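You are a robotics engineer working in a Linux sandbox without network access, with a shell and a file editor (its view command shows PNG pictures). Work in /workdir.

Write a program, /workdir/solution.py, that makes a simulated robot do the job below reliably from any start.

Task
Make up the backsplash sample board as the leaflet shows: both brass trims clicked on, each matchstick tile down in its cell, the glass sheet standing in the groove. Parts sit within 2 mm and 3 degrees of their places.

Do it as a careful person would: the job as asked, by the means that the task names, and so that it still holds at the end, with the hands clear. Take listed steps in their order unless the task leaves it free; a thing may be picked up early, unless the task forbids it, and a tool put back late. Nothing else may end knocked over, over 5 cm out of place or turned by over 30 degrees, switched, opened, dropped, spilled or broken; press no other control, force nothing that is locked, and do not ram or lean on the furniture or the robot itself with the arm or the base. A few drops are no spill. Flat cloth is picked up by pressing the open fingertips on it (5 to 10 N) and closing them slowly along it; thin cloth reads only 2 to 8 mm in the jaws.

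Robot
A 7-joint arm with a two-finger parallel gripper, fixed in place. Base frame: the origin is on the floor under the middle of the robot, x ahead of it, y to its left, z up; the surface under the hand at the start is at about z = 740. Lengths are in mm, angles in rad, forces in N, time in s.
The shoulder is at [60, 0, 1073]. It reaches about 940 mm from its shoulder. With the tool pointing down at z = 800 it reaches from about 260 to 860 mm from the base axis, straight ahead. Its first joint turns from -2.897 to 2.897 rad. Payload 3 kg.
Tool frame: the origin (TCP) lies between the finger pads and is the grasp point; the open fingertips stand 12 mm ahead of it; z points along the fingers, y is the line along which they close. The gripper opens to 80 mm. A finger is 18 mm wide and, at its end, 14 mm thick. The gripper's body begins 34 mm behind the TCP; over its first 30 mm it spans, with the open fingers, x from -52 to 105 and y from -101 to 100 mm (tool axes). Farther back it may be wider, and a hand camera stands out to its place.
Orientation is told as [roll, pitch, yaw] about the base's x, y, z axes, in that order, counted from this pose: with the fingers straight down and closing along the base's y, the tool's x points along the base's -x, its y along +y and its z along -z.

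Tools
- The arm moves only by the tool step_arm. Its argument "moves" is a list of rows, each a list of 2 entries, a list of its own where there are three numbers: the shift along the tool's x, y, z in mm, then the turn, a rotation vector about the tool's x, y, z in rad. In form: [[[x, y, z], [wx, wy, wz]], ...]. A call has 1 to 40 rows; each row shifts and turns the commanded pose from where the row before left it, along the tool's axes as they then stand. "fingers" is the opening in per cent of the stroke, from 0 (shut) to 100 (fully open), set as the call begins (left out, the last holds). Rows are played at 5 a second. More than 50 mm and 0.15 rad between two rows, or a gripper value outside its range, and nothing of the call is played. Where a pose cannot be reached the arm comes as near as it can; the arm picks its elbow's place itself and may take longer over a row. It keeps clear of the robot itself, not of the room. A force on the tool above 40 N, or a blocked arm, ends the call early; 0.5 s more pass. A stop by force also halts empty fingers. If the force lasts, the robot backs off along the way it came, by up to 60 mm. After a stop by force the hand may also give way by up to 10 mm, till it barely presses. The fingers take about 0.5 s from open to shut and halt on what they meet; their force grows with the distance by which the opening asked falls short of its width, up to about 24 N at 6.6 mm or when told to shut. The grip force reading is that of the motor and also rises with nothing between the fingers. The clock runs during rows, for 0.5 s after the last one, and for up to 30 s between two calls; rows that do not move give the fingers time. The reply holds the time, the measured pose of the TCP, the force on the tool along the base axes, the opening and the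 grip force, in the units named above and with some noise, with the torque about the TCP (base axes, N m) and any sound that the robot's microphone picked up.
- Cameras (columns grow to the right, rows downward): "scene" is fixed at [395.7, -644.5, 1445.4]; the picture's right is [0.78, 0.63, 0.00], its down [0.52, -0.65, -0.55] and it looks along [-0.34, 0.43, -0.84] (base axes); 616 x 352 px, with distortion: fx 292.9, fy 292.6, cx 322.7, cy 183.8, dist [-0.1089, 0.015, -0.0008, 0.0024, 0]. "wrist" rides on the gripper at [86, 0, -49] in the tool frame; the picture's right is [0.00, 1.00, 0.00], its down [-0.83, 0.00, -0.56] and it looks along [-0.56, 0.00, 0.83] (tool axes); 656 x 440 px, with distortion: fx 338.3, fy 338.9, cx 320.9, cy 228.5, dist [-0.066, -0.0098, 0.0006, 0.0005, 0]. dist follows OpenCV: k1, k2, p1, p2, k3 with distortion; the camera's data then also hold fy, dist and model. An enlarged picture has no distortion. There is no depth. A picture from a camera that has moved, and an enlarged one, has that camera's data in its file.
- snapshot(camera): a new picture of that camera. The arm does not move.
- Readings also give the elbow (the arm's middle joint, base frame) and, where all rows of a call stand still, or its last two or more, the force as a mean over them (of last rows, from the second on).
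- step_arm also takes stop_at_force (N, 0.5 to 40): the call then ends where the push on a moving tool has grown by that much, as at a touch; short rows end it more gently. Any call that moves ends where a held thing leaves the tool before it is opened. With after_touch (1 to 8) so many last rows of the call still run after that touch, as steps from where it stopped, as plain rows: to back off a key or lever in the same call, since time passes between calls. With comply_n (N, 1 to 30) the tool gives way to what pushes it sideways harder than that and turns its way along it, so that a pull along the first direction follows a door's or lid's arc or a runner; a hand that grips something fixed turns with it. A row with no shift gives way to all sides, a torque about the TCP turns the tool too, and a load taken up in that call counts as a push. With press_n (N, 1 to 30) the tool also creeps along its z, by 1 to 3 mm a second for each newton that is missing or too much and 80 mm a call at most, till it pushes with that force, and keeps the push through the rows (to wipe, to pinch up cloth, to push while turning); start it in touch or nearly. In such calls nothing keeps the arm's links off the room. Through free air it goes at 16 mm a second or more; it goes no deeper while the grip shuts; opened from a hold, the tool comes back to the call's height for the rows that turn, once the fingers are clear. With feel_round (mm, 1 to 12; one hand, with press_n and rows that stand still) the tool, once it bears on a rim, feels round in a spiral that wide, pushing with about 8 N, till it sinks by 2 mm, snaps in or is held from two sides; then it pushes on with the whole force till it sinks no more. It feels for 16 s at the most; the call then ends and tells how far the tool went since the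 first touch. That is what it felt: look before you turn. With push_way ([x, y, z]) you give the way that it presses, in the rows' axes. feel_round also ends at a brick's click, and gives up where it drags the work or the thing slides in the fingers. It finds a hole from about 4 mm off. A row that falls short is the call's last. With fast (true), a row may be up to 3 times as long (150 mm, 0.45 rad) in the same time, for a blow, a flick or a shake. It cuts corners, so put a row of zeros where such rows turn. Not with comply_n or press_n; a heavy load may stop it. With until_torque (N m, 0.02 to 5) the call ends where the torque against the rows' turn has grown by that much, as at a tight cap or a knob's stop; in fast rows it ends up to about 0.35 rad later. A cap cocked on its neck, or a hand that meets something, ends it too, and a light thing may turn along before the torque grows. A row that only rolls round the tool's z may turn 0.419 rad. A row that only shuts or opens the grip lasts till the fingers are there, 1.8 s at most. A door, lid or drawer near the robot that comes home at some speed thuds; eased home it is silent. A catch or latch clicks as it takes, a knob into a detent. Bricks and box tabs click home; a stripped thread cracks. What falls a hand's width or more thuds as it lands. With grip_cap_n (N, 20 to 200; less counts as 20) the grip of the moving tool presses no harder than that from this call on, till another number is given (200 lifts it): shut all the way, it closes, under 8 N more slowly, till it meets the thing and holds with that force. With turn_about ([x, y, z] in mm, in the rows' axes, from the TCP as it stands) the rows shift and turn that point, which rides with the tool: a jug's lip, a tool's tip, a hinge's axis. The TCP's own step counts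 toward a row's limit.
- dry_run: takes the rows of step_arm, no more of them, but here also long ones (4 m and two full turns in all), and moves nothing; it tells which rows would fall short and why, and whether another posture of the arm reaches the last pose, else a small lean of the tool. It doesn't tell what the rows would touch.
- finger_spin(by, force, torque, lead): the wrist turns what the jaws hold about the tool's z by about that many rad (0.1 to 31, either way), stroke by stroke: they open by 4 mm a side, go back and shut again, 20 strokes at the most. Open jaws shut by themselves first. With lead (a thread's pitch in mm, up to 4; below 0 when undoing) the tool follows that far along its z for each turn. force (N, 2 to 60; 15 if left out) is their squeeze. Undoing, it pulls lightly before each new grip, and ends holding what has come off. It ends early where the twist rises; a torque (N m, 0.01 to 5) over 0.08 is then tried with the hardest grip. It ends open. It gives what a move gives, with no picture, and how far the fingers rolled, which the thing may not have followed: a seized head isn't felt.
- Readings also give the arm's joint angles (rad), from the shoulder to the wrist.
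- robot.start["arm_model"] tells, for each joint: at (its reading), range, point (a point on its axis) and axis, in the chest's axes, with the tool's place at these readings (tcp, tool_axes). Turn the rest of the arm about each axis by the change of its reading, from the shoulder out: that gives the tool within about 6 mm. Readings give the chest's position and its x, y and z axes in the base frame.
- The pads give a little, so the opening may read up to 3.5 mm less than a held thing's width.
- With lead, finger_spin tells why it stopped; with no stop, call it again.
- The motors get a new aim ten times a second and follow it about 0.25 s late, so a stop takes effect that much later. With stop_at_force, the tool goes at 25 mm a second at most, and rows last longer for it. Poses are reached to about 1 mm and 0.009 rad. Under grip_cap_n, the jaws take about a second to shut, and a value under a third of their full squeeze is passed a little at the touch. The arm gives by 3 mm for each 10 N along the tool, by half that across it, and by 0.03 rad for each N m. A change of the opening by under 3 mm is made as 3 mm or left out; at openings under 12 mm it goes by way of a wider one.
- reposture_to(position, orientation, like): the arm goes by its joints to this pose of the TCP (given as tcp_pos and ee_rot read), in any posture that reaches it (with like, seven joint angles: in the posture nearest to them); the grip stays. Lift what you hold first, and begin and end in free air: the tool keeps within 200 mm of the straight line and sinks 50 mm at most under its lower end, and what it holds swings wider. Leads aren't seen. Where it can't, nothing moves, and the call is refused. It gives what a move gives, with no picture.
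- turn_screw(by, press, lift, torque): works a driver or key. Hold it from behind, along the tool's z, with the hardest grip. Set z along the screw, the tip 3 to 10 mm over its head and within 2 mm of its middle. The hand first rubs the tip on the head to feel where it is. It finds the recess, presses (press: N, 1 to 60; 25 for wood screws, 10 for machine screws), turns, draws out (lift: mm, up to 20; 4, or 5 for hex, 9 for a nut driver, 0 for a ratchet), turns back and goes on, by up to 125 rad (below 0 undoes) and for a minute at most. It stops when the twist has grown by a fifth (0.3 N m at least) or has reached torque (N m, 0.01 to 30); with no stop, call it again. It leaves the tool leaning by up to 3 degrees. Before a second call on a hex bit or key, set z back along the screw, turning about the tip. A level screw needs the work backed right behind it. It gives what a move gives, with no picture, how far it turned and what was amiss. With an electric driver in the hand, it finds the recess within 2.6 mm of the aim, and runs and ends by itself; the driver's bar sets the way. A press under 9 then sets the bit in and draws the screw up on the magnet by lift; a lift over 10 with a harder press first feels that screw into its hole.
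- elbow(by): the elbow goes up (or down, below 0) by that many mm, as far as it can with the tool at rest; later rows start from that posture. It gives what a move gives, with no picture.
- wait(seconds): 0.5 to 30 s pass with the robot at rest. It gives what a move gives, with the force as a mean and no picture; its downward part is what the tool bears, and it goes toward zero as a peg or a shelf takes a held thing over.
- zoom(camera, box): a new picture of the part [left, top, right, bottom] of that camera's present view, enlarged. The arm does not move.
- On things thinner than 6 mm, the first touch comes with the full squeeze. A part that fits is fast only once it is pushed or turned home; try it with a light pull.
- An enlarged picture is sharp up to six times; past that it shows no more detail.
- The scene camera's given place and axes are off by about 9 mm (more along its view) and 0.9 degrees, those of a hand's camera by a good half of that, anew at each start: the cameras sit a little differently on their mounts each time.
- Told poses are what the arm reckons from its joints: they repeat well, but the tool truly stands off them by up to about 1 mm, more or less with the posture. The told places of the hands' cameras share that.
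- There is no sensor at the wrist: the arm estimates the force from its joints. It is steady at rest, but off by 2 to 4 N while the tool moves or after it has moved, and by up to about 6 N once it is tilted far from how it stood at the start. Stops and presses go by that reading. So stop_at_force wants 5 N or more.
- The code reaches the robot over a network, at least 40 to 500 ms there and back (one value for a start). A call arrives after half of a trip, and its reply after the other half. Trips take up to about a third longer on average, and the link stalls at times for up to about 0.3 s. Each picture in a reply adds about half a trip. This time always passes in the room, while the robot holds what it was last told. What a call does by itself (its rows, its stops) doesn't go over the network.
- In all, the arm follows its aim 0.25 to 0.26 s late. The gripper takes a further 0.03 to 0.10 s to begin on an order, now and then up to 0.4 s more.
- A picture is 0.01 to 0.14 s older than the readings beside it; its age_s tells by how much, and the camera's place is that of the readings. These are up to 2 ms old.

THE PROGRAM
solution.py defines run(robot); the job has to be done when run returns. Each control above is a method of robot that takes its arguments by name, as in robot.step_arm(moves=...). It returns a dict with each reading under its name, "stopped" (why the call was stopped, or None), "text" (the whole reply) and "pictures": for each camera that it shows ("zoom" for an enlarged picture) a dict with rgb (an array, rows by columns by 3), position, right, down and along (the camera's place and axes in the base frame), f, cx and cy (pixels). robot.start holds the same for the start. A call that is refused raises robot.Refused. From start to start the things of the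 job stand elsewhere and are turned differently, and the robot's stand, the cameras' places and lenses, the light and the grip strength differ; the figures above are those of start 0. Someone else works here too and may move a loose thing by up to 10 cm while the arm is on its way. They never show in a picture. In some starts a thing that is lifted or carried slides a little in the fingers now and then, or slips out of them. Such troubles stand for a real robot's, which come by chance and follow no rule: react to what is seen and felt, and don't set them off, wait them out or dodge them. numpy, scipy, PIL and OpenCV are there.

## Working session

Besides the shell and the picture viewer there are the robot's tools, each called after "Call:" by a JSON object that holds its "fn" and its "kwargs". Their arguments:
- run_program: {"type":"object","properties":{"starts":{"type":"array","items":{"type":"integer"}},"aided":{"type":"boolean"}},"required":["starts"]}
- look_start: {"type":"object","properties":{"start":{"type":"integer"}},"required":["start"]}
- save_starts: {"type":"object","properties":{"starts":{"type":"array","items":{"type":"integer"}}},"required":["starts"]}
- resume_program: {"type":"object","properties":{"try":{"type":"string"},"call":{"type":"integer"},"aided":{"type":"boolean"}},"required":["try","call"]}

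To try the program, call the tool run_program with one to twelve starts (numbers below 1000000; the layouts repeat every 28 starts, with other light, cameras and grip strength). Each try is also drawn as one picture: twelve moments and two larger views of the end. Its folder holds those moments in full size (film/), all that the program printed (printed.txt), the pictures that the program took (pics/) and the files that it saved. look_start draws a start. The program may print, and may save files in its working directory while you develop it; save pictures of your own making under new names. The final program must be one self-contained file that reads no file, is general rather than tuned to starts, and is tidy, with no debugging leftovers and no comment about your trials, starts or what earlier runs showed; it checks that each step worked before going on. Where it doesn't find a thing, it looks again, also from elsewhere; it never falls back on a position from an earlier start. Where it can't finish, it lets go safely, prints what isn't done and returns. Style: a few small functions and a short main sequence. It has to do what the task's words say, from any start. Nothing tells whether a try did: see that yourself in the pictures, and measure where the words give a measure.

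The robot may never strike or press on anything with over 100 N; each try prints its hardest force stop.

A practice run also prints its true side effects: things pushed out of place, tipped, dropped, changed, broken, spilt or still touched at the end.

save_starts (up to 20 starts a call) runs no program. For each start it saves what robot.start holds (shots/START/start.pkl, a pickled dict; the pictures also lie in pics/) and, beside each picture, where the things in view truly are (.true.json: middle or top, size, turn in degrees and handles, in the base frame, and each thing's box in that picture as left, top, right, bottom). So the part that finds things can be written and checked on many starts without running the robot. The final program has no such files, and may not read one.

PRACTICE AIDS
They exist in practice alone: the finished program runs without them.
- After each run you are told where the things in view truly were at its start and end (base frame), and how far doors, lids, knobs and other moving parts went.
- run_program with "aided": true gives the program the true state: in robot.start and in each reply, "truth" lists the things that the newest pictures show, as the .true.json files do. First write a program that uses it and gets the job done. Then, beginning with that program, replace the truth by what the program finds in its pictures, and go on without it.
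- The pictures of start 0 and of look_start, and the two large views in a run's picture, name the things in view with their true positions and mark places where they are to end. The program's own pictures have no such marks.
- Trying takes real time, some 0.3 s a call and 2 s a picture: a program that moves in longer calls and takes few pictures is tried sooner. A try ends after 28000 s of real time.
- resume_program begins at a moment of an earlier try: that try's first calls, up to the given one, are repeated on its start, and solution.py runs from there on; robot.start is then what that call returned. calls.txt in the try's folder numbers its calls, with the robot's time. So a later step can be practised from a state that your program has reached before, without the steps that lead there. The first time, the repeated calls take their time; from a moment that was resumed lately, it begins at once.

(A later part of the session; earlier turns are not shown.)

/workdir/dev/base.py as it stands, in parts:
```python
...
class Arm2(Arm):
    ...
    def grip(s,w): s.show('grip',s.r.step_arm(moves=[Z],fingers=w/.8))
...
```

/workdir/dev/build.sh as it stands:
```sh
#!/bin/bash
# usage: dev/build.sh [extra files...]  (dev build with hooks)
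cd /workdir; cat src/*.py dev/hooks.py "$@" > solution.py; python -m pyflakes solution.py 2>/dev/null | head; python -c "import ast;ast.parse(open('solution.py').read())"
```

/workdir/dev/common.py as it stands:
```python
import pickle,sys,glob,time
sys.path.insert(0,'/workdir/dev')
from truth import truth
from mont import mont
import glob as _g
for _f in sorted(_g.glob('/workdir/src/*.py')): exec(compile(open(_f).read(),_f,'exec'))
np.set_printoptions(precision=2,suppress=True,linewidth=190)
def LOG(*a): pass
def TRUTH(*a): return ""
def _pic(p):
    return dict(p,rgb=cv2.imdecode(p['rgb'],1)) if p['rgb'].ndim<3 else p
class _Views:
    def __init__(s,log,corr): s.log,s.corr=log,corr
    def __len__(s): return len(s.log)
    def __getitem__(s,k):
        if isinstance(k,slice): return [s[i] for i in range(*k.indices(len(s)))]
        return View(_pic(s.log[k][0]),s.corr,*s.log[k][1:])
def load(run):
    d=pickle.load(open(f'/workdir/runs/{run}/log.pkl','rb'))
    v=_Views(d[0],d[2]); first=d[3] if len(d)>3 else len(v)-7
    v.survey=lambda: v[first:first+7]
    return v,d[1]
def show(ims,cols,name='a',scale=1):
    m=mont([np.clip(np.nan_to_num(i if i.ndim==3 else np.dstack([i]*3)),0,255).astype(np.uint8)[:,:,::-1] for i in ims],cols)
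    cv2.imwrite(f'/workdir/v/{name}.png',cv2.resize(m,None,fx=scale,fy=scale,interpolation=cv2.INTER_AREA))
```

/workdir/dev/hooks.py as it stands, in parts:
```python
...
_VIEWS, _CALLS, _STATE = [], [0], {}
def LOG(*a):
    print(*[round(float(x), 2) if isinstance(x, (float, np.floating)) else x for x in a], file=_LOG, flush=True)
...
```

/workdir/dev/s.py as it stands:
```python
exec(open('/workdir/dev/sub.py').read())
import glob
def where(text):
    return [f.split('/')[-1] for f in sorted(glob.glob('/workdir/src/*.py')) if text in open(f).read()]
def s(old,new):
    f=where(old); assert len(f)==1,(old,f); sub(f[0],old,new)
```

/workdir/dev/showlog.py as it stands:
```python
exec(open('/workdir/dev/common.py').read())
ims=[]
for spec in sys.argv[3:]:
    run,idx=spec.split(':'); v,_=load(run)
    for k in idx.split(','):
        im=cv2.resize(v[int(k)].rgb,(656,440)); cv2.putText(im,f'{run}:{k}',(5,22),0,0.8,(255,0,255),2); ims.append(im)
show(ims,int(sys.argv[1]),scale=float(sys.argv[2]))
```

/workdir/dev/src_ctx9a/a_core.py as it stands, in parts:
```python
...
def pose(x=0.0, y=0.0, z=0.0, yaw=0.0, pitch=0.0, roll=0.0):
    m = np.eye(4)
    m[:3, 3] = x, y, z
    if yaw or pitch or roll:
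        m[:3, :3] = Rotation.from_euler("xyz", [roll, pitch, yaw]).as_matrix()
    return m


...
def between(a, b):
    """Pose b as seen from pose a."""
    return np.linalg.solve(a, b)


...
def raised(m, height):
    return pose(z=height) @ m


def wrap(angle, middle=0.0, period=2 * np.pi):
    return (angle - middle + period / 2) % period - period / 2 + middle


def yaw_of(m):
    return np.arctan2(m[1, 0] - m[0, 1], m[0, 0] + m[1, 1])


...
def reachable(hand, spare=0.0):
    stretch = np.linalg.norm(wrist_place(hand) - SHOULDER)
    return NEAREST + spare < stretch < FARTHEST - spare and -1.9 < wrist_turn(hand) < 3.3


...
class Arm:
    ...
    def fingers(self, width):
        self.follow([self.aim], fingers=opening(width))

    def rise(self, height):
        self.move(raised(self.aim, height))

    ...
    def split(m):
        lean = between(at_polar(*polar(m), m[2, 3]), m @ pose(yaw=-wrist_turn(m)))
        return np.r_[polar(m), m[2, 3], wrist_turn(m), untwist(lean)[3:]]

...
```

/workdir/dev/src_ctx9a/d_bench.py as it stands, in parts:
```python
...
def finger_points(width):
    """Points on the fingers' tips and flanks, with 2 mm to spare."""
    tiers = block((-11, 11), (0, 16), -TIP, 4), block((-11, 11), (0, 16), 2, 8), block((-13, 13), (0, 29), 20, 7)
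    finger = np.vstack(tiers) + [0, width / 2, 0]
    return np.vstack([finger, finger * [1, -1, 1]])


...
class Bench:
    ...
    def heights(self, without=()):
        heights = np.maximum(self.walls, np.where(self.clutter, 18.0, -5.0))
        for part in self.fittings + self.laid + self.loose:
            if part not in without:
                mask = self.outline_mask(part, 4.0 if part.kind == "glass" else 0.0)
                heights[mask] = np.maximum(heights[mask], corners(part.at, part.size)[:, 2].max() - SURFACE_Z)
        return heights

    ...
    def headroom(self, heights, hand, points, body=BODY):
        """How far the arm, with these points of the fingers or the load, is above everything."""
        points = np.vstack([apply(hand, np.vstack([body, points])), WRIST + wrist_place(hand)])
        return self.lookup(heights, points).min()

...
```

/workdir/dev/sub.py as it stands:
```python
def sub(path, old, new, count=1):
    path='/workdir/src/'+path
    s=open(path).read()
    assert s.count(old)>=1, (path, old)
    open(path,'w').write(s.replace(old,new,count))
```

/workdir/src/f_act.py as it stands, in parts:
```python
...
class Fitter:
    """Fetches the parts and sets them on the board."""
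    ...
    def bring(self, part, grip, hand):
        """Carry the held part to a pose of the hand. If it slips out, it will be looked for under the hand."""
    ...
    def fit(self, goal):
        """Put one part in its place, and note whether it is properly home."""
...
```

Call:
{"fn": "run_program", "kwargs": {"starts": [257015,344376,14593,623622,925407,853728]}}

```text
start 257015: the program ran to its end; ended at 213 s after 109 calls; force stops 0; side effects: none; picture: runs/045_start257015/film.png
truly, at the start (base frame, mm): medium matchstick tile middle [458.0, 205.0, 745.0], turned 3.0 degrees; short matchstick tile middle [439.0, -63.0, 745.0], turned -107.0 degrees; medium matchstick tile middle [605.0, 167.0, 745.0], turned -178.0 degrees; long matchstick tile middle [416.0, -186.0, 745.0], turned 100.0 degrees; long matchstick tile middle [379.0, 118.0, 745.0], turned 36.0 degrees; short matchstick tile middle [389.0, 210.0, 745.0], turned -93.0 degrees; medium matchstick tile middle [771.0, -372.0, 745.0], turned -66.0 degrees; medium matchstick tile middle [693.0, -359.0, 745.0], turned 132.0 degrees; medium matchstick tile middle [317.0, 338.0, 745.0], turned 77.0 degrees; medium matchstick tile middle [730.0, 81.0, 745.0], turned 88.0 degrees; short matchstick tile middle [556.0, 119.0, 745.0], turned -11.0 degrees; long matchstick tile middle [744.0, 351.0, 745.0], turned 39.0 degrees; long matchstick tile middle [489.0, -403.0, 745.0], turned 132.0 degrees; short matchstick tile middle [556.0, -315.0, 745.0], turned 111.0 degrees; long matchstick tile middle [752.0, -528.0, 745.0], turned -157.0 degrees; short matchstick tile middle [636.0, -425.0, 745.0], turned -98.0 degrees
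truly, at the end (base frame, mm): medium matchstick tile middle [458.0, 205.0, 745.0], turned 3.0 degrees; short matchstick tile middle [439.0, -63.0, 745.0], turned -107.0 degrees; long matchstick tile middle [416.0, -186.0, 745.0], turned 100.0 degrees; long matchstick tile middle [379.0, 118.0, 745.0], turned 36.0 degrees; short matchstick tile middle [389.0, 210.0, 745.0], turned -93.0 degrees; medium matchstick tile middle [771.0, -372.0, 745.0], turned -66.0 degrees; medium matchstick tile middle [693.0, -359.0, 745.0], turned 132.0 degrees; medium matchstick tile middle [317.0, 338.0, 745.0], turned 77.0 degrees; short matchstick tile middle [556.0, 119.0, 745.0], turned -11.0 degrees; long matchstick tile middle [489.0, -403.0, 745.0], turned 132.0 degrees; short matchstick tile middle [556.0, -315.0, 745.0], turned 111.0 degrees; long matchstick tile middle [752.0, -528.0, 745.0], turned -157.0 degrees; short matchstick tile middle [636.0, -425.0, 745.0], turned -98.0 degrees; glass sheet middle [625.0, -233.0, 793.0], turned 0.0 degrees; edge trim middle [582.0, -165.0, 767.0], turned 90.0 degrees; edge trim middle [582.0, 64.0, 767.0], turned -90.0 degrees
home [True, True] snaps 2
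The board is made up.

start 344376: the program ran to its end; ended at 356 s after 177 calls; force stops 0; side effects: none; picture: runs/045_start344376/film.png
truly, at the start (base frame, mm): medium matchstick tile middle [571.0, 197.0, 745.0], turned -50.0 degrees; short matchstick tile middle [822.0, -286.0, 745.0], turned -174.0 degrees; medium matchstick tile middle [489.0, 364.0, 745.0], turned 1.0 degrees; long matchstick tile middle [348.0, -353.0, 745.0], turned 38.0 degrees; long matchstick tile middle [482.0, 467.0, 745.0], turned 90.0 degrees; short matchstick tile middle [653.0, 163.0, 745.0], turned 164.0 degrees; medium matchstick tile middle [595.0, -246.0, 745.0], turned -3.0 degrees; medium matchstick tile middle [299.0, -180.0, 745.0], turned 11.0 degrees; medium matchstick tile middle [392.0, 370.0, 745.0], turned 45.0 degrees; medium matchstick tile middle [701.0, 279.0, 745.0], turned -79.0 degrees; short matchstick tile middle [359.0, 230.0, 745.0], turned -23.0 degrees; long matchstick tile middle [656.0, 387.0, 745.0], turned 24.0 degrees; long matchstick tile middle [783.0, -176.0, 745.0], turned 125.0 degrees; short matchstick tile middle [632.0, -332.0, 745.0], turned 162.0 degrees; long matchstick tile middle [653.0, -460.0, 745.0], turned -80.0 degrees; short matchstick tile middle [267.0, -84.0, 745.0], turned 130.0 degrees
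truly, at the end (base frame, mm): short matchstick tile middle [822.0, -286.0, 745.0], turned -174.0 degrees; medium matchstick tile middle [489.0, 364.0, 745.0], turned 1.0 degrees; long matchstick tile middle [348.0, -353.0, 745.0], turned 38.0 degrees; long matchstick tile middle [482.0, 467.0, 745.0], turned 90.0 degrees; medium matchstick tile middle [595.0, -246.0, 745.0], turned -3.0 degrees; medium matchstick tile middle [299.0, -180.0, 745.0], turned 11.0 degrees; medium matchstick tile middle [392.0, 370.0, 745.0], turned 45.0 degrees; short matchstick tile middle [359.0, 230.0, 745.0], turned -23.0 degrees; long matchstick tile middle [783.0, -176.0, 745.0], turned 125.0 degrees; short matchstick tile middle [632.0, -332.0, 745.0], turned 162.0 degrees; long matchstick tile middle [653.0, -460.0, 745.0], turned -80.0 degrees; short matchstick tile middle [267.0, -84.0, 745.0], turned 130.0 degrees; glass sheet middle [564.0, -182.0, 793.0], turned -1.0 degrees; edge trim middle [532.0, 114.0, 767.0], turned -90.0 degrees; edge trim middle [532.0, -115.0, 767.0], turned -90.0 degrees; sheet rest middle [564.0, -182.0, 753.0], turned -1.0 degrees
home [True, True] snaps 2
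The board is made up.

start 14593: the program ran to its end; ended at 323 s after 168 calls; force stops 0; side effects: none; picture: runs/045_start14593/film.png
truly, at the start (base frame, mm): medium matchstick tile middle [589.0, 430.0, 745.0], turned 79.0 degrees; short matchstick tile middle [646.0, -445.0, 745.0], turned -12.0 degrees; medium matchstick tile middle [398.0, 314.0, 745.0], turned 180.0 degrees; long matchstick tile middle [390.0, -169.0, 745.0], turned -114.0 degrees; long matchstick tile middle [603.0, 301.0, 745.0], turned 13.0 degrees; short matchstick tile middle [736.0, 57.0, 745.0], turned 153.0 degrees; medium matchstick tile middle [659.0, -349.0, 745.0], turned -101.0 degrees; medium matchstick tile middle [550.0, -342.0, 745.0], turned -95.0 degrees; medium matchstick tile middle [764.0, 222.0, 745.0], turned -81.0 degrees; medium matchstick tile middle [450.0, 380.0, 745.0], turned -158.0 degrees; short matchstick tile middle [548.0, 245.0, 745.0], turned -24.0 degrees; long matchstick tile middle [822.0, 425.0, 745.0], turned 119.0 degrees; long matchstick tile middle [759.0, -383.0, 745.0], turned 66.0 degrees; short matchstick tile middle [536.0, -435.0, 745.0], turned -128.0 degrees; long matchstick tile middle [788.0, -224.0, 745.0], turned 95.0 degrees; short matchstick tile middle [362.0, -368.0, 745.0], turned -65.0 degrees
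truly, at the end (base frame, mm): medium matchstick tile middle [589.0, 430.0, 745.0], turned 79.0 degrees; short matchstick tile middle [646.0, -445.0, 745.0], turned -12.0 degrees; medium matchstick tile middle [398.0, 314.0, 745.0], turned 180.0 degrees; long matchstick tile middle [390.0, -169.0, 745.0], turned -114.0 degrees; long matchstick tile middle [603.0, 301.0, 745.0], turned 13.0 degrees; medium matchstick tile middle [659.0, -349.0, 745.0], turned -101.0 degrees; medium matchstick tile middle [550.0, -342.0, 745.0], turned -95.0 degrees; medium matchstick tile middle [450.0, 380.0, 745.0], turned -158.0 degrees; short matchstick tile middle [548.0, 245.0, 745.0], turned -24.0 degrees; long matchstick tile middle [759.0, -383.0, 745.0], turned 66.0 degrees; short matchstick tile middle [536.0, -435.0, 745.0], turned -128.0 degrees; long matchstick tile middle [788.0, -224.0, 745.0], turned 95.0 degrees; short matchstick tile middle [362.0, -368.0, 745.0], turned -65.0 degrees; glass sheet middle [623.0, -233.0, 793.0], turned 0.0 degrees; edge trim middle [582.0, 64.0, 767.0], turned 90.0 degrees; edge trim middle [582.0, -165.0, 767.0], turned -90.0 degrees
home [True, True] snaps 2
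The board is made up.

start 623622: the program ran to its end; ended at 262 s after 147 calls; force stops 0; side effects: none; picture: runs/045_start623622/film.png
truly, at the start (base frame, mm): medium matchstick tile middle [712.0, 256.0, 745.0], turned -65.0 degrees; short matchstick tile middle [507.0, -480.0, 745.0], turned 113.0 degrees; medium matchstick tile middle [473.0, 369.0, 745.0], turned 53.0 degrees; long matchstick tile middle [349.0, -241.0, 745.0], turned -19.0 degrees; long matchstick tile middle [750.0, 340.0, 745.0], turned -21.0 degrees; short matchstick tile middle [716.0, -48.0, 745.0], turned 36.0 degrees; medium matchstick tile middle [717.0, -405.0, 745.0], turned 23.0 degrees; medium matchstick tile middle [633.0, -340.0, 745.0], turned -173.0 degrees; medium matchstick tile middle [512.0, 281.0, 745.0], turned -85.0 degrees; medium matchstick tile middle [709.0, 123.0, 745.0], turned -177.0 degrees; short matchstick tile middle [496.0, 188.0, 745.0], turned -16.0 degrees; long matchstick tile middle [631.0, 181.0, 745.0], turned 70.0 degrees; long matchstick tile middle [392.0, -103.0, 745.0], turned 144.0 degrees; short matchstick tile middle [718.0, -213.0, 745.0], turned 22.0 degrees; long matchstick tile middle [515.0, -349.0, 745.0], turned 163.0 degrees; short matchstick tile middle [431.0, -486.0, 745.0], turned 58.0 degrees
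truly, at the end (base frame, mm): short matchstick tile middle [507.0, -480.0, 745.0], turned 113.0 degrees; medium matchstick tile middle [473.0, 369.0, 745.0], turned 53.0 degrees; long matchstick tile middle [349.0, -241.0, 745.0], turned -19.0 degrees; short matchstick tile middle [716.0, -48.0, 745.0], turned 36.0 degrees; medium matchstick tile middle [717.0, -405.0, 745.0], turned 23.0 degrees; medium matchstick tile middle [633.0, -340.0, 745.0], turned -173.0 degrees; medium matchstick tile middle [512.0, 281.0, 745.0], turned -85.0 degrees; medium matchstick tile middle [709.0, 123.0, 745.0], turned -177.0 degrees; short matchstick tile middle [496.0, 188.0, 745.0], turned -16.0 degrees; long matchstick tile middle [631.0, 181.0, 745.0], turned 70.0 degrees; long matchstick tile middle [392.0, -103.0, 745.0], turned 144.0 degrees; short matchstick tile middle [718.0, -213.0, 745.0], turned 22.0 degrees; long matchstick tile middle [515.0, -349.0, 745.0], turned 163.0 degrees; short matchstick tile middle [431.0, -486.0, 745.0], turned 58.0 degrees; glass sheet middle [557.0, -259.0, 793.0], turned 7.0 degrees; edge trim middle [532.0, -165.0, 767.0], turned -90.0 degrees
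home [True, True] snaps 2
The board is made up.

start 925407: the program ran to its end; ended at 237 s after 118 calls; force stops 0; side effects: none; picture: runs/045_start925407/film.png
truly, at the start (base frame, mm): medium matchstick tile middle [753.0, 431.0, 745.0], turned -139.0 degrees; short matchstick tile middle [384.0, -201.0, 745.0], turned -107.0 degrees; medium matchstick tile middle [673.0, 201.0, 745.0], turned -76.0 degrees; long matchstick tile middle [317.0, -191.0, 745.0], turned -107.0 degrees; long matchstick tile middle [564.0, 189.0, 745.0], turned 158.0 degrees; short matchstick tile middle [447.0, 167.0, 745.0], turned 158.0 degrees; medium matchstick tile middle [387.0, -287.0, 745.0], turned -169.0 degrees; medium matchstick tile middle [334.0, -356.0, 745.0], turned 60.0 degrees; medium matchstick tile middle [351.0, 344.0, 745.0], turned -95.0 degrees; medium matchstick tile middle [556.0, 446.0, 745.0], turned -159.0 degrees; short matchstick tile middle [482.0, 257.0, 745.0], turned 34.0 degrees; long matchstick tile middle [765.0, 364.0, 745.0], turned 168.0 degrees; long matchstick tile middle [723.0, -413.0, 745.0], turned 2.0 degrees; short matchstick tile middle [737.0, -194.0, 745.0], turned -120.0 degrees; long matchstick tile middle [596.0, -303.0, 745.0], turned 34.0 degrees; short matchstick tile middle [633.0, -387.0, 745.0], turned -62.0 degrees
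truly, at the end (base frame, mm): medium matchstick tile middle [753.0, 431.0, 745.0], turned -139.0 degrees; short matchstick tile middle [384.0, -201.0, 745.0], turned -107.0 degrees; long matchstick tile middle [317.0, -191.0, 745.0], turned -107.0 degrees; medium matchstick tile middle [387.0, -287.0, 745.0], turned -169.0 degrees; medium matchstick tile middle [334.0, -356.0, 745.0], turned 60.0 degrees; medium matchstick tile middle [351.0, 344.0, 745.0], turned -95.0 degrees; long matchstick tile middle [765.0, 364.0, 745.0], turned 168.0 degrees; long matchstick tile middle [723.0, -413.0, 745.0], turned 2.0 degrees; short matchstick tile middle [737.0, -194.0, 745.0], turned -120.0 degrees; long matchstick tile middle [596.0, -303.0, 745.0], turned 34.0 degrees; short matchstick tile middle [633.0, -387.0, 745.0], turned -62.0 degrees; glass sheet middle [561.0, -215.0, 793.0], turned -1.0 degrees; edge trim middle [532.0, -115.0, 767.0], turned -90.0 degrees; sheet rest middle [561.0, -215.0, 753.0], turned -1.0 degrees; sample board middle [547.0, 0.0, 759.0], turned -90.0 degrees; backsplash leaflet middle [883.0, 71.0, 873.0], turned -97.0 degrees
home [True, True] snaps 2
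The board is made up.

start 853728: the program ran to its end; ended at 217 s after 105 calls; force stops 0; side effects: none; picture: runs/045_start853728/film.png
truly, at the start (base frame, mm): medium matchstick tile middle [462.0, 375.0, 745.0], turned 121.0 degrees; short matchstick tile middle [707.0, -3.0, 745.0], turned -148.0 degrees; medium matchstick tile middle [278.0, 301.0, 745.0], turned -82.0 degrees; long matchstick tile middle [436.0, -150.0, 745.0], turned -49.0 degrees; long matchstick tile middle [577.0, 420.0, 745.0], turned 24.0 degrees; short matchstick tile middle [730.0, 204.0, 745.0], turned -122.0 degrees; medium matchstick tile middle [440.0, -270.0, 745.0], turned -68.0 degrees; medium matchstick tile middle [525.0, -369.0, 745.0], turned -99.0 degrees; medium matchstick tile middle [710.0, 501.0, 745.0], turned -30.0 degrees; medium matchstick tile middle [365.0, 352.0, 745.0], turned 16.0 degrees; short matchstick tile middle [425.0, 237.0, 745.0], turned -2.0 degrees; long matchstick tile middle [614.0, 304.0, 745.0], turned -167.0 degrees; long matchstick tile middle [601.0, -256.0, 745.0], turned -7.0 degrees; short matchstick tile middle [715.0, 97.0, 745.0], turned -132.0 degrees; long matchstick tile middle [690.0, -384.0, 745.0], turned 138.0 degrees; short matchstick tile middle [736.0, -287.0, 745.0], turned 80.0 degrees
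truly, at the end (base frame, mm): medium matchstick tile middle [462.0, 375.0, 745.0], turned 121.0 degrees; short matchstick tile middle [707.0, -3.0, 745.0], turned -148.0 degrees; medium matchstick tile middle [278.0, 301.0, 745.0], turned -82.0 degrees; long matchstick tile middle [436.0, -150.0, 745.0], turned -49.0 degrees; long matchstick tile middle [577.0, 420.0, 745.0], turned 24.0 degrees; medium matchstick tile middle [440.0, -270.0, 745.0], turned -68.0 degrees; medium matchstick tile middle [525.0, -369.0, 745.0], turned -99.0 degrees; medium matchstick tile middle [710.0, 501.0, 745.0], turned -30.0 degrees; medium matchstick tile middle [365.0, 352.0, 745.0], turned 16.0 degrees; short matchstick tile middle [425.0, 237.0, 745.0], turned -2.0 degrees; long matchstick tile middle [614.0, 304.0, 745.0], turned -167.0 degrees; long matchstick tile middle [601.0, -256.0, 745.0], turned -7.0 degrees; short matchstick tile middle [715.0, 97.0, 745.0], turned -132.0 degrees; long matchstick tile middle [690.0, -384.0, 745.0], turned 138.0 degrees; short matchstick tile middle [736.0, -287.0, 745.0], turned 80.0 degrees; glass sheet middle [623.0, -174.0, 793.0], turned -6.0 degrees
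home [True, True] snaps 2
The board is made up.
```

```bash
cd /workdir && python dev/ev.py runs/045_start* | cut -c1-300; for s in 257015 344376 14593 623622 925407 853728; do echo == $s; grep -E "^gripped|INJECT|^layover|TROUBLE|^pressed" runs/045_start$s/log.txt | cut -c1-70 | tr '\n' ';'; echo; done
```

```text
045_start14593 0:hn,sl 1:hn,sl4,lo4,up5,inj
045_start257015 0:SLID 1:tr2,sl,lo3,slip2,up5,inj
045_start344376 0:pf,sl2,rp 1:sl4,lo4,up7,rp,inj
045_start623622 1:sl4,lo4,up5,rp,inj
045_start853728 1:sl2,lo2,up3,inj
045_start925407 0:pf 1:sl2,lo2,up3,rp,inj
== 257015
gripped 13.8 13.5 32.8 -0.41 ;pressed 0.61 [0.0, -0.7, 0.2] 1 tilt 0.0;gripped 13.8 13.5 32.8 -0.55 ;INJECT roll;layover [685.23 251.85] UPSET;TROUBLE the arm did not get where it was sent;gripped 13.8 11.2 33.0 -0.19 UPSET;layover [686.08 252.28] UPSET;TROUBLE the arm did not get where it was sent;gripped 13.8 11.2 32.9 -0.51 UPSET;layover [686.08 252.28] UPSET;gripped 13.8 13.5 33.3 -0.0 ;pressed 0.49 [-3.5, -0.1, 3.3] 2 tilt 0.0;
== 344376
gripped 13.8 13.4 23.6 -0.01 ;pressed 0.11 [-0.8, -1.6, 2.9] 1 tilt 0.0;gripped 13.8 13.4 24.1 0.28 ;INJECT roll;layover [359.9   -0.12] UPSET;gripped 13.8 11.3 24.1 -0.02 UPSET;layover [360.    -0.61] UPSET;gripped 13.8 13.2 23.9 -0.32 UPSET;layover [368.    -0.63] UPSET;gripped 12.0 11.3 24.3 -0.25 UPSET;layover [367.48  17.84] UPSET;gripped 13.8 13.4 23.9 0.23 ;pressed 0.14 [-1.2, 1.4, 3.6] 2 tilt 0.0;
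== 14593
gripped 13.8 13.2 34.2 -0.68 ;pressed 0.0 [-0.5, 0.9, 2.0] 1 tilt 0.0;gripped 13.8 13.2 34.1 -0.54 ;INJECT roll;layover [428.73 175.04] UPSET;gripped 12.0 11.0 33.8 -0.48 ;layover [421.38 171.48] UPSET;gripped 13.8 13.0 34.5 -0.27 UPSET;layover [428.61 174.91] UPSET;gripped 13.8 11.0 33.8 -0.66 ;layover [428.61 174.91] UPSET;gripped 13.8 13.2 33.6 -0.46 ;pressed -0.27 [0.3, 0.3, 2.2] 2 tilt 0.0;
== 623622
gripped 13.8 13.6 26.0 -0.47 ;pressed 0.35 [-0.6, -0.3, 3.2] 1 tilt 0.0;gripped 13.8 13.6 26.4 0.38 ;INJECT roll;layover [392.8  106.73] UPSET;gripped 12.0 11.2 25.9 -0.35 ;layover [393.2  107.12] UPSET;gripped 13.8 13.2 25.6 0.14 UPSET;layover [400.82 109.57] UPSET;gripped 13.8 11.2 25.7 0.12 ;layover [393.64 129.81] UPSET;gripped 13.8 13.6 26.3 -0.48 ;pressed 0.56 [0.0, -1.3, -0.3] 2 tilt 0.0;
== 925407
gripped 13.8 0.0 26.8 0.87 ;gripped 13.8 13.2 36.5 -0.02 ;pressed 0.49 [1.1, 1.5, 0.4] 1 tilt 0.0;gripped 13.8 13.2 36.2 -0.55 ;INJECT roll;layover [382.6   38.31] UPSET;gripped 12.0 11.0 35.9 -0.73 UPSET;layover [382.68  38.77] UPSET;gripped 13.8 13.2 35.9 -0.76 ;pressed 0.13 [-2.5, 0.2, 3.1] 2 tilt 0.0;
== 853728
gripped 13.8 13.3 39.1 -0.34 ;pressed -0.16 [-0.9, -1.0, 3.1] 1 tilt 0.0;gripped 13.8 13.3 39.3 -0.76 ;INJECT roll;layover [376.52  73.58] UPSET;gripped 12.0 11.0 39.0 -0.51 UPSET;layover [376.79  72.61] UPSET;gripped 13.8 13.3 39.2 -0.13 ;pressed -0.19 [0.4, -0.9, 3.0] 2 tilt 0.0;
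```

```bash
cd /workdir && dev/build.sh dev/exp10.py
```

```text
(no output)
```

Call:
{"fn": "run_program", "kwargs": {"starts": [682521,691622,234635,357192,83157]}}

```text
start 682521: the program ran to its end; ended at 937 s after 554 calls; force stops 0; side effects: none; picture: runs/046_start682521/film.png
truly, at the start (base frame, mm): medium matchstick tile middle [235.0, 690.0, 745.0], turned -50.0 degrees; short matchstick tile middle [696.0, 443.0, 745.0], turned 137.0 degrees; medium matchstick tile middle [445.0, 670.0, 745.0], turned -145.0 degrees; long matchstick tile middle [753.0, 278.0, 745.0], turned 45.0 degrees; long matchstick tile middle [363.0, 690.0, 745.0], turned -174.0 degrees; short matchstick tile middle [143.0, 700.0, 745.0], turned -165.0 degrees; medium matchstick tile middle [652.0, 165.0, 745.0], turned -86.0 degrees; medium matchstick tile middle [759.0, 166.0, 745.0], turned -59.0 degrees; medium matchstick tile middle [53.0, 670.0, 745.0], turned 64.0 degrees; medium matchstick tile middle [164.0, 428.0, 745.0], turned -20.0 degrees; short matchstick tile middle [297.0, 614.0, 745.0], turned 72.0 degrees; long matchstick tile middle [304.0, 377.0, 745.0], turned 26.0 degrees; long matchstick tile middle [871.0, 176.0, 745.0], turned -57.0 degrees; short matchstick tile middle [378.0, 239.0, 745.0], turned 111.0 degrees; long matchstick tile middle [588.0, -39.0, 745.0], turned -27.0 degrees; short matchstick tile middle [514.0, 167.0, 745.0], turned -141.0 degrees
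truly, at the end (base frame, mm): medium matchstick tile middle [435.0, 526.0, 766.0], turned -45.0 degrees; short matchstick tile middle [359.0, 469.0, 766.0], turned 135.0 degrees; medium matchstick tile middle [527.0, 434.0, 766.0], turned -45.0 degrees; long matchstick tile middle [430.0, 504.0, 766.0], turned 135.0 degrees; long matchstick tile middle [504.0, 430.0, 766.0], turned 135.0 degrees; short matchstick tile middle [468.0, 358.0, 766.0], turned 135.0 degrees; medium matchstick tile middle [445.0, 462.0, 766.0], turned -45.0 degrees; medium matchstick tile middle [500.0, 407.0, 766.0], turned -45.0 degrees; medium matchstick tile middle [395.0, 486.0, 766.0], turned 135.0 degrees; medium matchstick tile middle [449.0, 431.0, 766.0], turned -45.0 degrees; short matchstick tile middle [496.0, 385.0, 766.0], turned -45.0 degrees; long matchstick tile middle [390.0, 464.0, 766.0], turned 135.0 degrees; long matchstick tile middle [464.0, 390.0, 766.0], turned -45.0 degrees; short matchstick tile middle [481.0, 480.0, 766.0], turned 135.0 degrees; long matchstick tile middle [414.0, 413.0, 766.0], turned 135.0 degrees; short matchstick tile middle [398.0, 509.0, 766.0], turned 135.0 degrees
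brass part: it slipped out of the fingers
blue part: it slipped out of the fingers
blue part: it slipped out of the fingers
grey part: it slipped out of the fingers
teal part: it slipped out of the fingers
grey part: it slipped out of the fingers
The board is made up.

start 691622: the program ran to its end; ended at 1830 s after 907 calls; force stops 0; side effects: none; picture: runs/046_start691622/film.png
truly, at the start (base frame, mm): medium matchstick tile middle [628.0, 197.0, 745.0], turned -109.0 degrees; short matchstick tile middle [678.0, -154.0, 745.0], turned -125.0 degrees; medium matchstick tile middle [378.0, 172.0, 745.0], turned -148.0 degrees; long matchstick tile middle [595.0, -316.0, 745.0], turned 31.0 degrees; long matchstick tile middle [695.0, 302.0, 745.0], turned -65.0 degrees; short matchstick tile middle [422.0, 1.0, 745.0], turned -129.0 degrees; medium matchstick tile middle [533.0, -396.0, 745.0], turned 27.0 degrees; medium matchstick tile middle [369.0, -492.0, 745.0], turned -97.0 degrees; medium matchstick tile middle [706.0, 190.0, 745.0], turned 27.0 degrees; medium matchstick tile middle [315.0, 270.0, 745.0], turned -39.0 degrees; short matchstick tile middle [558.0, 227.0, 745.0], turned -2.0 degrees; long matchstick tile middle [747.0, 422.0, 745.0], turned 1.0 degrees; long matchstick tile middle [525.0, -470.0, 745.0], turned 149.0 degrees; short matchstick tile middle [369.0, -187.0, 745.0], turned -148.0 degrees; long matchstick tile middle [788.0, -439.0, 745.0], turned 124.0 degrees; short matchstick tile middle [492.0, -314.0, 745.0], turned -148.0 degrees
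truly, at the end (base frame, mm): medium matchstick tile middle [580.0, 15.0, 766.0], turned -90.0 degrees; short matchstick tile middle [485.0, 28.0, 766.0], turned -91.0 degrees; medium matchstick tile middle [580.0, -115.0, 766.0], turned 90.0 degrees; long matchstick tile middle [561.0, 2.0, 766.0], turned 90.0 degrees; long matchstick tile middle [560.0, -102.0, 766.0], turned -90.0 degrees; short matchstick tile middle [543.0, 28.0, 766.0], turned -91.0 degrees; medium matchstick tile middle [542.0, -37.0, 766.0], turned 90.0 degrees; medium matchstick tile middle [523.0, -63.0, 766.0], turned -90.0 degrees; medium matchstick tile middle [523.0, 15.0, 766.0], turned 90.0 degrees; medium matchstick tile middle [542.0, -115.0, 766.0], turned -91.0 degrees; short matchstick tile middle [579.0, 27.0, 776.0], turned 107.0 degrees; long matchstick tile middle [504.0, 3.0, 766.0], turned -90.0 degrees; long matchstick tile middle [504.0, -102.0, 766.0], turned -90.0 degrees; short matchstick tile middle [580.0, -51.0, 766.0], turned 90.0 degrees; long matchstick tile middle [485.0, -50.0, 766.0], turned 90.0 degrees; short matchstick tile middle [485.0, -128.0, 766.0], turned 89.0 degrees
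brass part: it slipped out of the fingers
brass part: it did not go home
brass part: it did not go home
white part: it slipped out of the fingers
grey part: it slipped out of the fingers
white part: it slipped out of the fingers
teal part: it slipped out of the fingers
teal part: it was not found where it can be reached
teal part: it was not found where it can be reached
teal part: it was not found where it can be reached
white part: it slipped out of the fingers
Not done: part 13 (teal)

start 234635: the program ran to its end; ended at 1482 s after 663 calls; force stops 1, the hardest at 40 N; side effects: none; picture: runs/046_start234635/film.png
truly, at the start (base frame, mm): medium matchstick tile middle [420.0, 332.0, 745.0], turned 164.0 degrees; short matchstick tile middle [659.0, -343.0, 745.0], turned -53.0 degrees; medium matchstick tile middle [539.0, 169.0, 745.0], turned 7.0 degrees; long matchstick tile middle [711.0, -45.0, 745.0], turned 65.0 degrees; long matchstick tile middle [329.0, 204.0, 745.0], turned 16.0 degrees; short matchstick tile middle [704.0, 484.0, 745.0], turned 27.0 degrees; medium matchstick tile middle [514.0, -268.0, 745.0], turned 151.0 degrees; medium matchstick tile middle [354.0, -133.0, 745.0], turned 47.0 degrees; medium matchstick tile middle [573.0, 313.0, 745.0], turned -135.0 degrees; medium matchstick tile middle [528.0, 410.0, 745.0], turned -54.0 degrees; short matchstick tile middle [492.0, 249.0, 745.0], turned -36.0 degrees; long matchstick tile middle [728.0, 111.0, 745.0], turned 93.0 degrees; long matchstick tile middle [761.0, -216.0, 745.0], turned 40.0 degrees; short matchstick tile middle [476.0, -441.0, 745.0], turned -162.0 degrees; long matchstick tile middle [452.0, -332.0, 745.0], turned 163.0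 degrees; short matchstick tile middle [674.0, -435.0, 745.0], turned -113.0 degrees
truly, at the end (base frame, mm): medium matchstick tile middle [542.0, 13.0, 766.0], turned 90.0 degrees; short matchstick tile middle [485.0, 78.0, 766.0], turned 90.0 degrees; medium matchstick tile middle [579.0, -66.0, 766.0], turned -90.0 degrees; long matchstick tile middle [561.0, 52.0, 766.0], turned 90.0 degrees; long matchstick tile middle [560.0, -52.0, 766.0], turned -90.0 degrees; short matchstick tile middle [484.0, -78.0, 766.0], turned -90.0 degrees; medium matchstick tile middle [580.0, 65.0, 766.0], turned -90.0 degrees; medium matchstick tile middle [541.0, -65.0, 766.0], turned 90.0 degrees; medium matchstick tile middle [523.0, 65.0, 766.0], turned -90.0 degrees; medium matchstick tile middle [522.0, -13.0, 766.0], turned -90.0 degrees; short matchstick tile middle [522.0, -78.0, 766.0], turned -90.0 degrees; long matchstick tile middle [504.0, 52.0, 766.0], turned 90.0 degrees; long matchstick tile middle [504.0, -52.0, 766.0], turned 89.0 degrees; short matchstick tile middle [580.0, 0.0, 766.0], turned -90.0 degrees; long matchstick tile middle [484.0, 0.0, 766.0], turned -90.0 degrees; short matchstick tile middle [542.0, 78.0, 766.0], turned -89.0 degrees
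brass part: it slipped out of the fingers
white part: it slipped out of the fingers
grey part: it slipped out of the fingers
white part: it slipped out of the fingers
teal part: it slipped out of the fingers
white part: it slipped out of the fingers
The board is made up.

start 357192: the program ran to its end; ended at 1049 s after 582 calls; force stops 1, the hardest at 40 N; side effects: none; picture: runs/046_start357192/film.png
truly, at the start (base frame, mm): medium matchstick tile middle [720.0, 91.0, 745.0], turned -118.0 degrees; short matchstick tile middle [800.0, -254.0, 745.0], turned -87.0 degrees; medium matchstick tile middle [336.0, 254.0, 745.0], turned 46.0 degrees; long matchstick tile middle [559.0, -256.0, 745.0], turned -168.0 degrees; long matchstick tile middle [803.0, 381.0, 745.0], turned -53.0 degrees; short matchstick tile middle [617.0, 360.0, 745.0], turned -65.0 degrees; medium matchstick tile middle [633.0, -374.0, 745.0], turned -81.0 degrees; medium matchstick tile middle [374.0, -259.0, 745.0], turned -154.0 degrees; medium matchstick tile middle [493.0, 195.0, 745.0], turned 93.0 degrees; medium matchstick tile middle [511.0, 374.0, 745.0], turned -132.0 degrees; short matchstick tile middle [544.0, 310.0, 745.0], turned 12.0 degrees; long matchstick tile middle [622.0, 231.0, 745.0], turned -125.0 degrees; long matchstick tile middle [716.0, -343.0, 745.0], turned 21.0 degrees; short matchstick tile middle [726.0, -38.0, 745.0], turned -52.0 degrees; long matchstick tile middle [666.0, -456.0, 745.0], turned 0.0 degrees; short matchstick tile middle [547.0, -355.0, 745.0], turned 10.0 degrees
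truly, at the end (base frame, mm): medium matchstick tile middle [579.0, 65.0, 766.0], turned -90.0 degrees; short matchstick tile middle [484.0, 78.0, 766.0], turned -90.0 degrees; medium matchstick tile middle [580.0, -65.0, 766.0], turned -90.0 degrees; long matchstick tile middle [561.0, 52.0, 766.0], turned -90.0 degrees; long matchstick tile middle [485.0, 0.0, 766.0], turned -90.0 degrees; short matchstick tile middle [485.0, -78.0, 766.0], turned -90.0 degrees; medium matchstick tile middle [541.0, 13.0, 766.0], turned -90.0 degrees; medium matchstick tile middle [541.0, -65.0, 766.0], turned -90.0 degrees; medium matchstick tile middle [522.0, 65.0, 766.0], turned 90.0 degrees; medium matchstick tile middle [522.0, -13.0, 766.0], turned -90.0 degrees; short matchstick tile middle [522.0, -78.0, 766.0], turned -90.0 degrees; long matchstick tile middle [503.0, 52.0, 766.0], turned -90.0 degrees; long matchstick tile middle [503.0, -52.0, 766.0], turned 90.0 degrees; short matchstick tile middle [579.0, 0.0, 766.0], turned -90.0 degrees; long matchstick tile middle [560.0, -52.0, 766.0], turned 90.0 degrees; short matchstick tile middle [542.0, 78.0, 766.0], turned 90.0 degrees
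brass part: it slipped out of the fingers
brass part: the arm did not get where it was sent
white part: it slipped out of the fingers
grey part: it slipped out of the fingers
white part: it slipped out of the fingers
teal part: it slipped out of the fingers
white part: it slipped out of the fingers
The board is made up.

start 83157: the program ran to its end; ended at 1272 s after 612 calls; force stops 0; side effects: none; picture: runs/046_start83157/film.png
truly, at the start (base frame, mm): medium matchstick tile middle [738.0, 122.0, 745.0], turned 123.0 degrees; short matchstick tile middle [432.0, -38.0, 745.0], turned -66.0 degrees; medium matchstick tile middle [507.0, 410.0, 745.0], turned 95.0 degrees; long matchstick tile middle [385.0, -139.0, 745.0], turned -140.0 degrees; long matchstick tile middle [583.0, 278.0, 745.0], turned -10.0 degrees; short matchstick tile middle [691.0, 473.0, 745.0], turned 116.0 degrees; medium matchstick tile middle [848.0, -317.0, 745.0], turned -132.0 degrees; medium matchstick tile middle [532.0, -408.0, 745.0], turned -117.0 degrees; medium matchstick tile middle [629.0, 383.0, 745.0], turned -161.0 degrees; medium matchstick tile middle [715.0, 320.0, 745.0], turned -132.0 degrees; short matchstick tile middle [431.0, 204.0, 745.0], turned 38.0 degrees; long matchstick tile middle [486.0, 277.0, 745.0], turned -90.0 degrees; long matchstick tile middle [453.0, -343.0, 745.0], turned 100.0 degrees; short matchstick tile middle [849.0, -258.0, 745.0], turned -173.0 degrees; long matchstick tile middle [817.0, -445.0, 745.0], turned 157.0 degrees; short matchstick tile middle [723.0, -332.0, 745.0], turned 165.0 degrees
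truly, at the end (base frame, mm): medium matchstick tile middle [629.0, 15.0, 766.0], turned 90.0 degrees; short matchstick tile middle [629.0, -50.0, 766.0], turned -90.0 degrees; medium matchstick tile middle [630.0, -115.0, 766.0], turned 90.0 degrees; long matchstick tile middle [611.0, 2.0, 766.0], turned -90.0 degrees; long matchstick tile middle [611.0, -102.0, 766.0], turned -90.0 degrees; short matchstick tile middle [535.0, -128.0, 766.0], turned -89.0 degrees; medium matchstick tile middle [592.0, -37.0, 766.0], turned -90.0 degrees; medium matchstick tile middle [592.0, -115.0, 766.0], turned -90.0 degrees; medium matchstick tile middle [572.0, 15.0, 766.0], turned 90.0 degrees; medium matchstick tile middle [573.0, -63.0, 766.0], turned -89.0 degrees; short matchstick tile middle [572.0, -128.0, 766.0], turned -90.0 degrees; long matchstick tile middle [554.0, 2.0, 766.0], turned 90.0 degrees; long matchstick tile middle [554.0, -102.0, 766.0], turned 90.0 degrees; short matchstick tile middle [534.0, 28.0, 766.0], turned -90.0 degrees; long matchstick tile middle [535.0, -50.0, 766.0], turned -90.0 degrees; short matchstick tile middle [592.0, 28.0, 766.0], turned -90.0 degrees
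brass part: it slipped out of the fingers
blue part: it slipped out of the fingers
blue part: it slipped out of the fingers
grey part: it slipped out of the fingers
teal part: it slipped out of the fingers
grey part: it slipped out of the fingers
The board is made up.
```

```bash
cd /workdir && python dev/ev.py runs/046_start* | cut -c1-420; python dev/ev.py 046_start691622:12 45 | cut -c1-200
```

```text
046_start234635 0:pf,tr,sl3,lo2,f402,up4,rp2,inj 1:rp,SLID 3:pf,tr,lo,inj 5:sl 6:ns,tr,sw4,inj 9:tr,lo,inj 12:tr,lo,inj 13:sl 15:pf,tr,lo,inj 17:sl 18:ge2
046_start357192 0:pf,tr2,sl2,lo,slip2,f402,rp,inj 3:tr,inj 5:sl,SLID 6:tr,sl,lo,up,inj 9:tr,lo,inj 12:tr,lo,inj 15:tr,lo,inj 16:sl 18:ge
046_start682521 1:tr,lo,inj 4:tr,sl,lo,up2,inj 5:sl 7:tr,rp,inj 10:tr,lo,inj 13:tr,lo,inj 14:sl 16:tr,sl,lo,up,inj 18:ge
046_start691622 0:pf,hn,ns10,tr3,sl4,lo2,sw16,rp,inj 3:tr,lo,inj 5:sl 6:tr,lo,inj 9:tr,lo,inj 12:sv7,tr4,rp,inj 13:sl 15:tr,sl,lo,inj 16:sl 17:sl 18:sv,ge,rp
046_start83157 1:tr,sl2,lo3,up3,inj 4:tr,lo,inj 7:tr,lo,inj 8:sl 10:ns,tr,sw4,rp,inj 13:tr,lo,inj 15:sl 16:hn,tr,sl,inj 17:sl 18:ge
046_start691622 ===== 12 teal 48.0 call 636
grip [556.06 226.81] 545.45 [0. 0.] 15.0 29.0 turn -0.45
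v127 hover teal [ 0.71 0.45 -0.44] 1.0 0
gripped 15.0 14.2 30.2 -1.04
v128 in hand [-0.23 -0.34 -9.99] [-0.23 -0.34 -0.63] 1.0 0.7 0.82
INJECT drop [45.1 77.08 38.96] 107.11
TROUBLE it slipped out of the fingers t: 1223.2 | tcp_pos: [576.5, 26.6, 809.0] | ee_rot: [0.0, 0.0, 1.868] | force: [0.3, 2.0, -0.4] | mean force: [0.45, 1.93, -0.38] | 
v129 fallen? 0.31 [45.92 77.05 15. ] 0.97
survey again
v130 v131 ..v135 v136 fallen? 0.0 [-58.01 -76.87 10.4 ] 0.95
fallen? 0.34 [47.34 76.64 15. ] 0.95
fallen? 0.0 [ 4.15 -3.76 15. ] 0.59
fallen? 0.0 [-3.08 -3.67 15. ] 0.51
fallen? 0.03 [ 53.05 115.2 16.8 ] 0.86
fallen? 0.32 [49.46 47.58 15. ] 0.86
fallen? 0.0 [ 88.87 -146.28 -6. ] 0.77
survey again
v137 v138 ..v142 v143 fallen? 0.0 [ 4.84 3.86 15. ] 0.61
fallen? 0.3 [49.17 47.16 15. ] 0.93
fallen? 0.06 [ 36.49 110.83 16.8 ] 0.8
fallen? 0.0 [-4.76 2.42 15. ] 0.8
fallen? 0.0 [-0.74 4. 15. ] 0.61
fallen? 0.0 [-0.91 3.8 15. ] 0.75
fallen? 0.0 [ 0. 0. 15.] 0.0
survey again
v144 v145 ..v149 v150 fallen? 0.0 [ 4.94 1.2 15. ] 0.66
fallen? 0.27 [10.05 24.05 15. ] 0.84
fallen? 0.0 [-79.63 134.01 -6. ] 0.73
fallen? 0.0 [-4.15 -4.13 15. ] 0.57
fallen? 0.29 [13.33 25.51 15. ] 0.86
fallen? 0.3 [11.25 -4.11 15. ] 0.84
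fallen? 0.0 [-3.74 4.81 15. ] 0.36
survey again
v151 v152 ..v156 v157 fallen? 0.0 [ 0.63 5.06 15. ] 0.5
fallen? 0.32 [48.08 76.93 15. ] 1.0
fallen? 0.0 [-3.71 -1.46 15. ] 0.68
fallen? 0.0 [ 3.67 2.37 15. ] 0.36
fallen? 0.0 [ 79.4 136.59 -13.5 ] 0.82
fallen? 0.0 [ 67.86 -104.39 22. ] 0.89
fallen? 0.0 [-3.76 -4. 15. ] 0.64
survey again
TROUBLE it was not found where it can be reached t: 1386.1 | tcp_pos: [541.4, -463.1, 1086.1] | ee_rot: [0.0, 0.503, 2.374] | force: [-0.4, 2.4, 1.5] | mean force: [-0.84
reposture [-0.098, -0.223, -0.009, 2.457, 0.002, 0.913, 0.003] [-0.09 0.33 0.34 0. 0. -0.01] None
survey again
TROUBLE it was not found where it can be reached t: 1412.5 | tcp_pos: [508.0, -47.5, 1020.3] | ee_rot: [0.003, 0.005, -0.112] | force: [0.6, -0.7, 1.3] | torque: [0.21, 0
```

```bash
cd /workdir && python - <<'EOF'
import glob,re
for f in sorted(glob.glob('runs/0[34]*/log.txt')):
    L=open(f).read().split('\n'); view=None; sec=None
    for i,l in enumerate(L):
        if l.startswith('  view'): view=l.split()[1]
        if l.startswith('====='): sec=' '.join(l.split()[1:4])
        m=re.match(r'fallen\? (\S+) \[(.*?)\] (\S+)',l)
        if m and 0.22<float(m[1])<0.36 and float(m[3])>0.88: print(f.split('/')[1],sec,'v',view,l[:70])
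EOF
python dev/showlog.py 2 0.9 046_start691622:129
```

```text
040_start42 8 teal 74.0 v 57 fallen? 0.29 [46.96 60.87 15.  ] 1.0 
040_start42 8 teal 74.0 v 71 fallen? 0.29 [47.79 64.14 15.  ] 1.0 
040_start42 8 teal 74.0 v 78 fallen? 0.29 [44.57 60.47 15.  ] 1.0 
040_start42 8 teal 74.0 v 78 fallen? 0.23 [48.29 71.16 15.9 ] 1.0 
040_start42 16 grey 100.0 v 125 fallen? 0.25 [ 29.75 -50.78  15.  ] 0.98 
040_start47 8 teal 74.0 v 58 fallen? 0.29 [48.34 62.24 15.  ] 0.93 
043_start492970 15 white 48.0 v 95 fallen? 0.23 [50.81 -0.4  17.5 ] 0.95 
044_start257015 12 teal 48.0 v 167 fallen? 0.24 [11.51 25.51 15.  ] 0.91 
046_start691622 12 teal 48.0 v 129 fallen? 0.31 [45.92 77.05 15.  ] 0.97 
046_start691622 12 teal 48.0 v 136 fallen? 0.34 [47.34 76.64 15.  ] 0.95 
046_start691622 12 teal 48.0 v 143 fallen? 0.3 [49.17 47.16 15.  ] 0.93 
046_start691622 12 teal 48.0 v 157 fallen? 0.32 [48.08 76.93 15.  ] 1.0 
```

View /workdir/v/a.png

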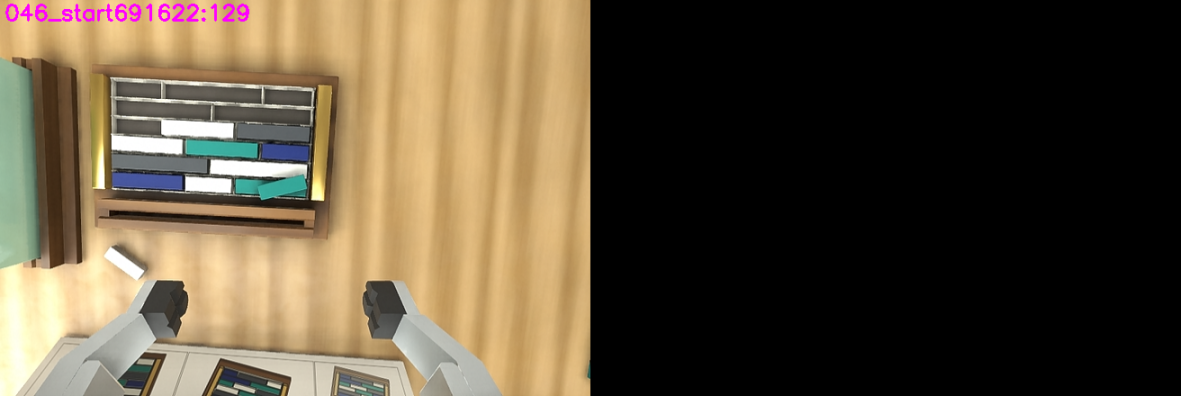

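```bash
cd /workdir && python - <<'EOF'
exec(open('/workdir/dev/s.py').read())
s('''        """A part like the wanted one that lies astray on the board, or None."""
''','''        """A part like the wanted one that lies astray on the board, or None. A sharp outline that is
        askew to the cells tells it even on a tile of its own colour."""
''')
s('''        if score < 0.36 or rough.on_table:
''','''        askew = fit.share > 0.88 and abs(wrap(yaw_of(fit.at), yaw_of(self.board), np.pi / 2) - yaw_of(self.board)) > 0.08
        if score < (0.22 if askew else 0.36) or rough.on_table:
''')
s('''        askew = fit.share > 0.88 and abs(wrap(yaw_of(fit.at), yaw_of(self.board), np.pi / 2) - yaw_of(self.board)) > 0.08
''','''        askew = fit.share > 0.88 and abs(wrap(yaw_of(between(self.board, fit.at)), 0, np.pi / 2)) > 0.08
''')
EOF
cat > dev/exp14.py <<'EOF'

_dropped=set(); _ONTO={7:4,8:2,9:5,10:6,12:8,15:11}
def _carry_drop(self,part,goal,grip,_c=Fitter.carry):
    k=self.bench.goals.index(goal)
    if k in _dropped or k not in _ONTO: return _c(self,part,goal,grip)
    _dropped.add(k); rng=_STATE.setdefault('rng',np.random.default_rng(int(self.bench.board[0,3]*10)))
    h=self.bench.heights([part])
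    for _ in range(200):
        at=raised(self.bench.goals[_ONTO[k]].at,22)@pose(rng.normal(0,6),rng.normal(0,2),0,np.pi*rng.integers(2)+rng.choice([-1,1])*rng.uniform(.08,.35))
        hand=at@grip.hand
        if reachable(hand,10) and self.bench.headroom(h,hand,finger_points(30))>3: break
    else: return _c(self,part,goal,grip)
    LOG('INJECT drop',between(self.bench.board,at)[:3,3],np.degrees(wrap(yaw_of(between(self.bench.board,at)),np.pi/2,np.pi)))
    tr=self.arm.travel
    def travel(path,**k):
        tr(path,**k); self.arm.fingers(grip.span+6); self.arm.rise(20); self.arm.fingers(0); self.arm.travel=tr
    self.arm.travel=travel
    self.bring(part,grip,hand)
    return _c(self,part,goal,grip)
Fitter.carry=_carry_drop
EOF
dev/build.sh dev/exp14.py
```

```text
(no output)
```

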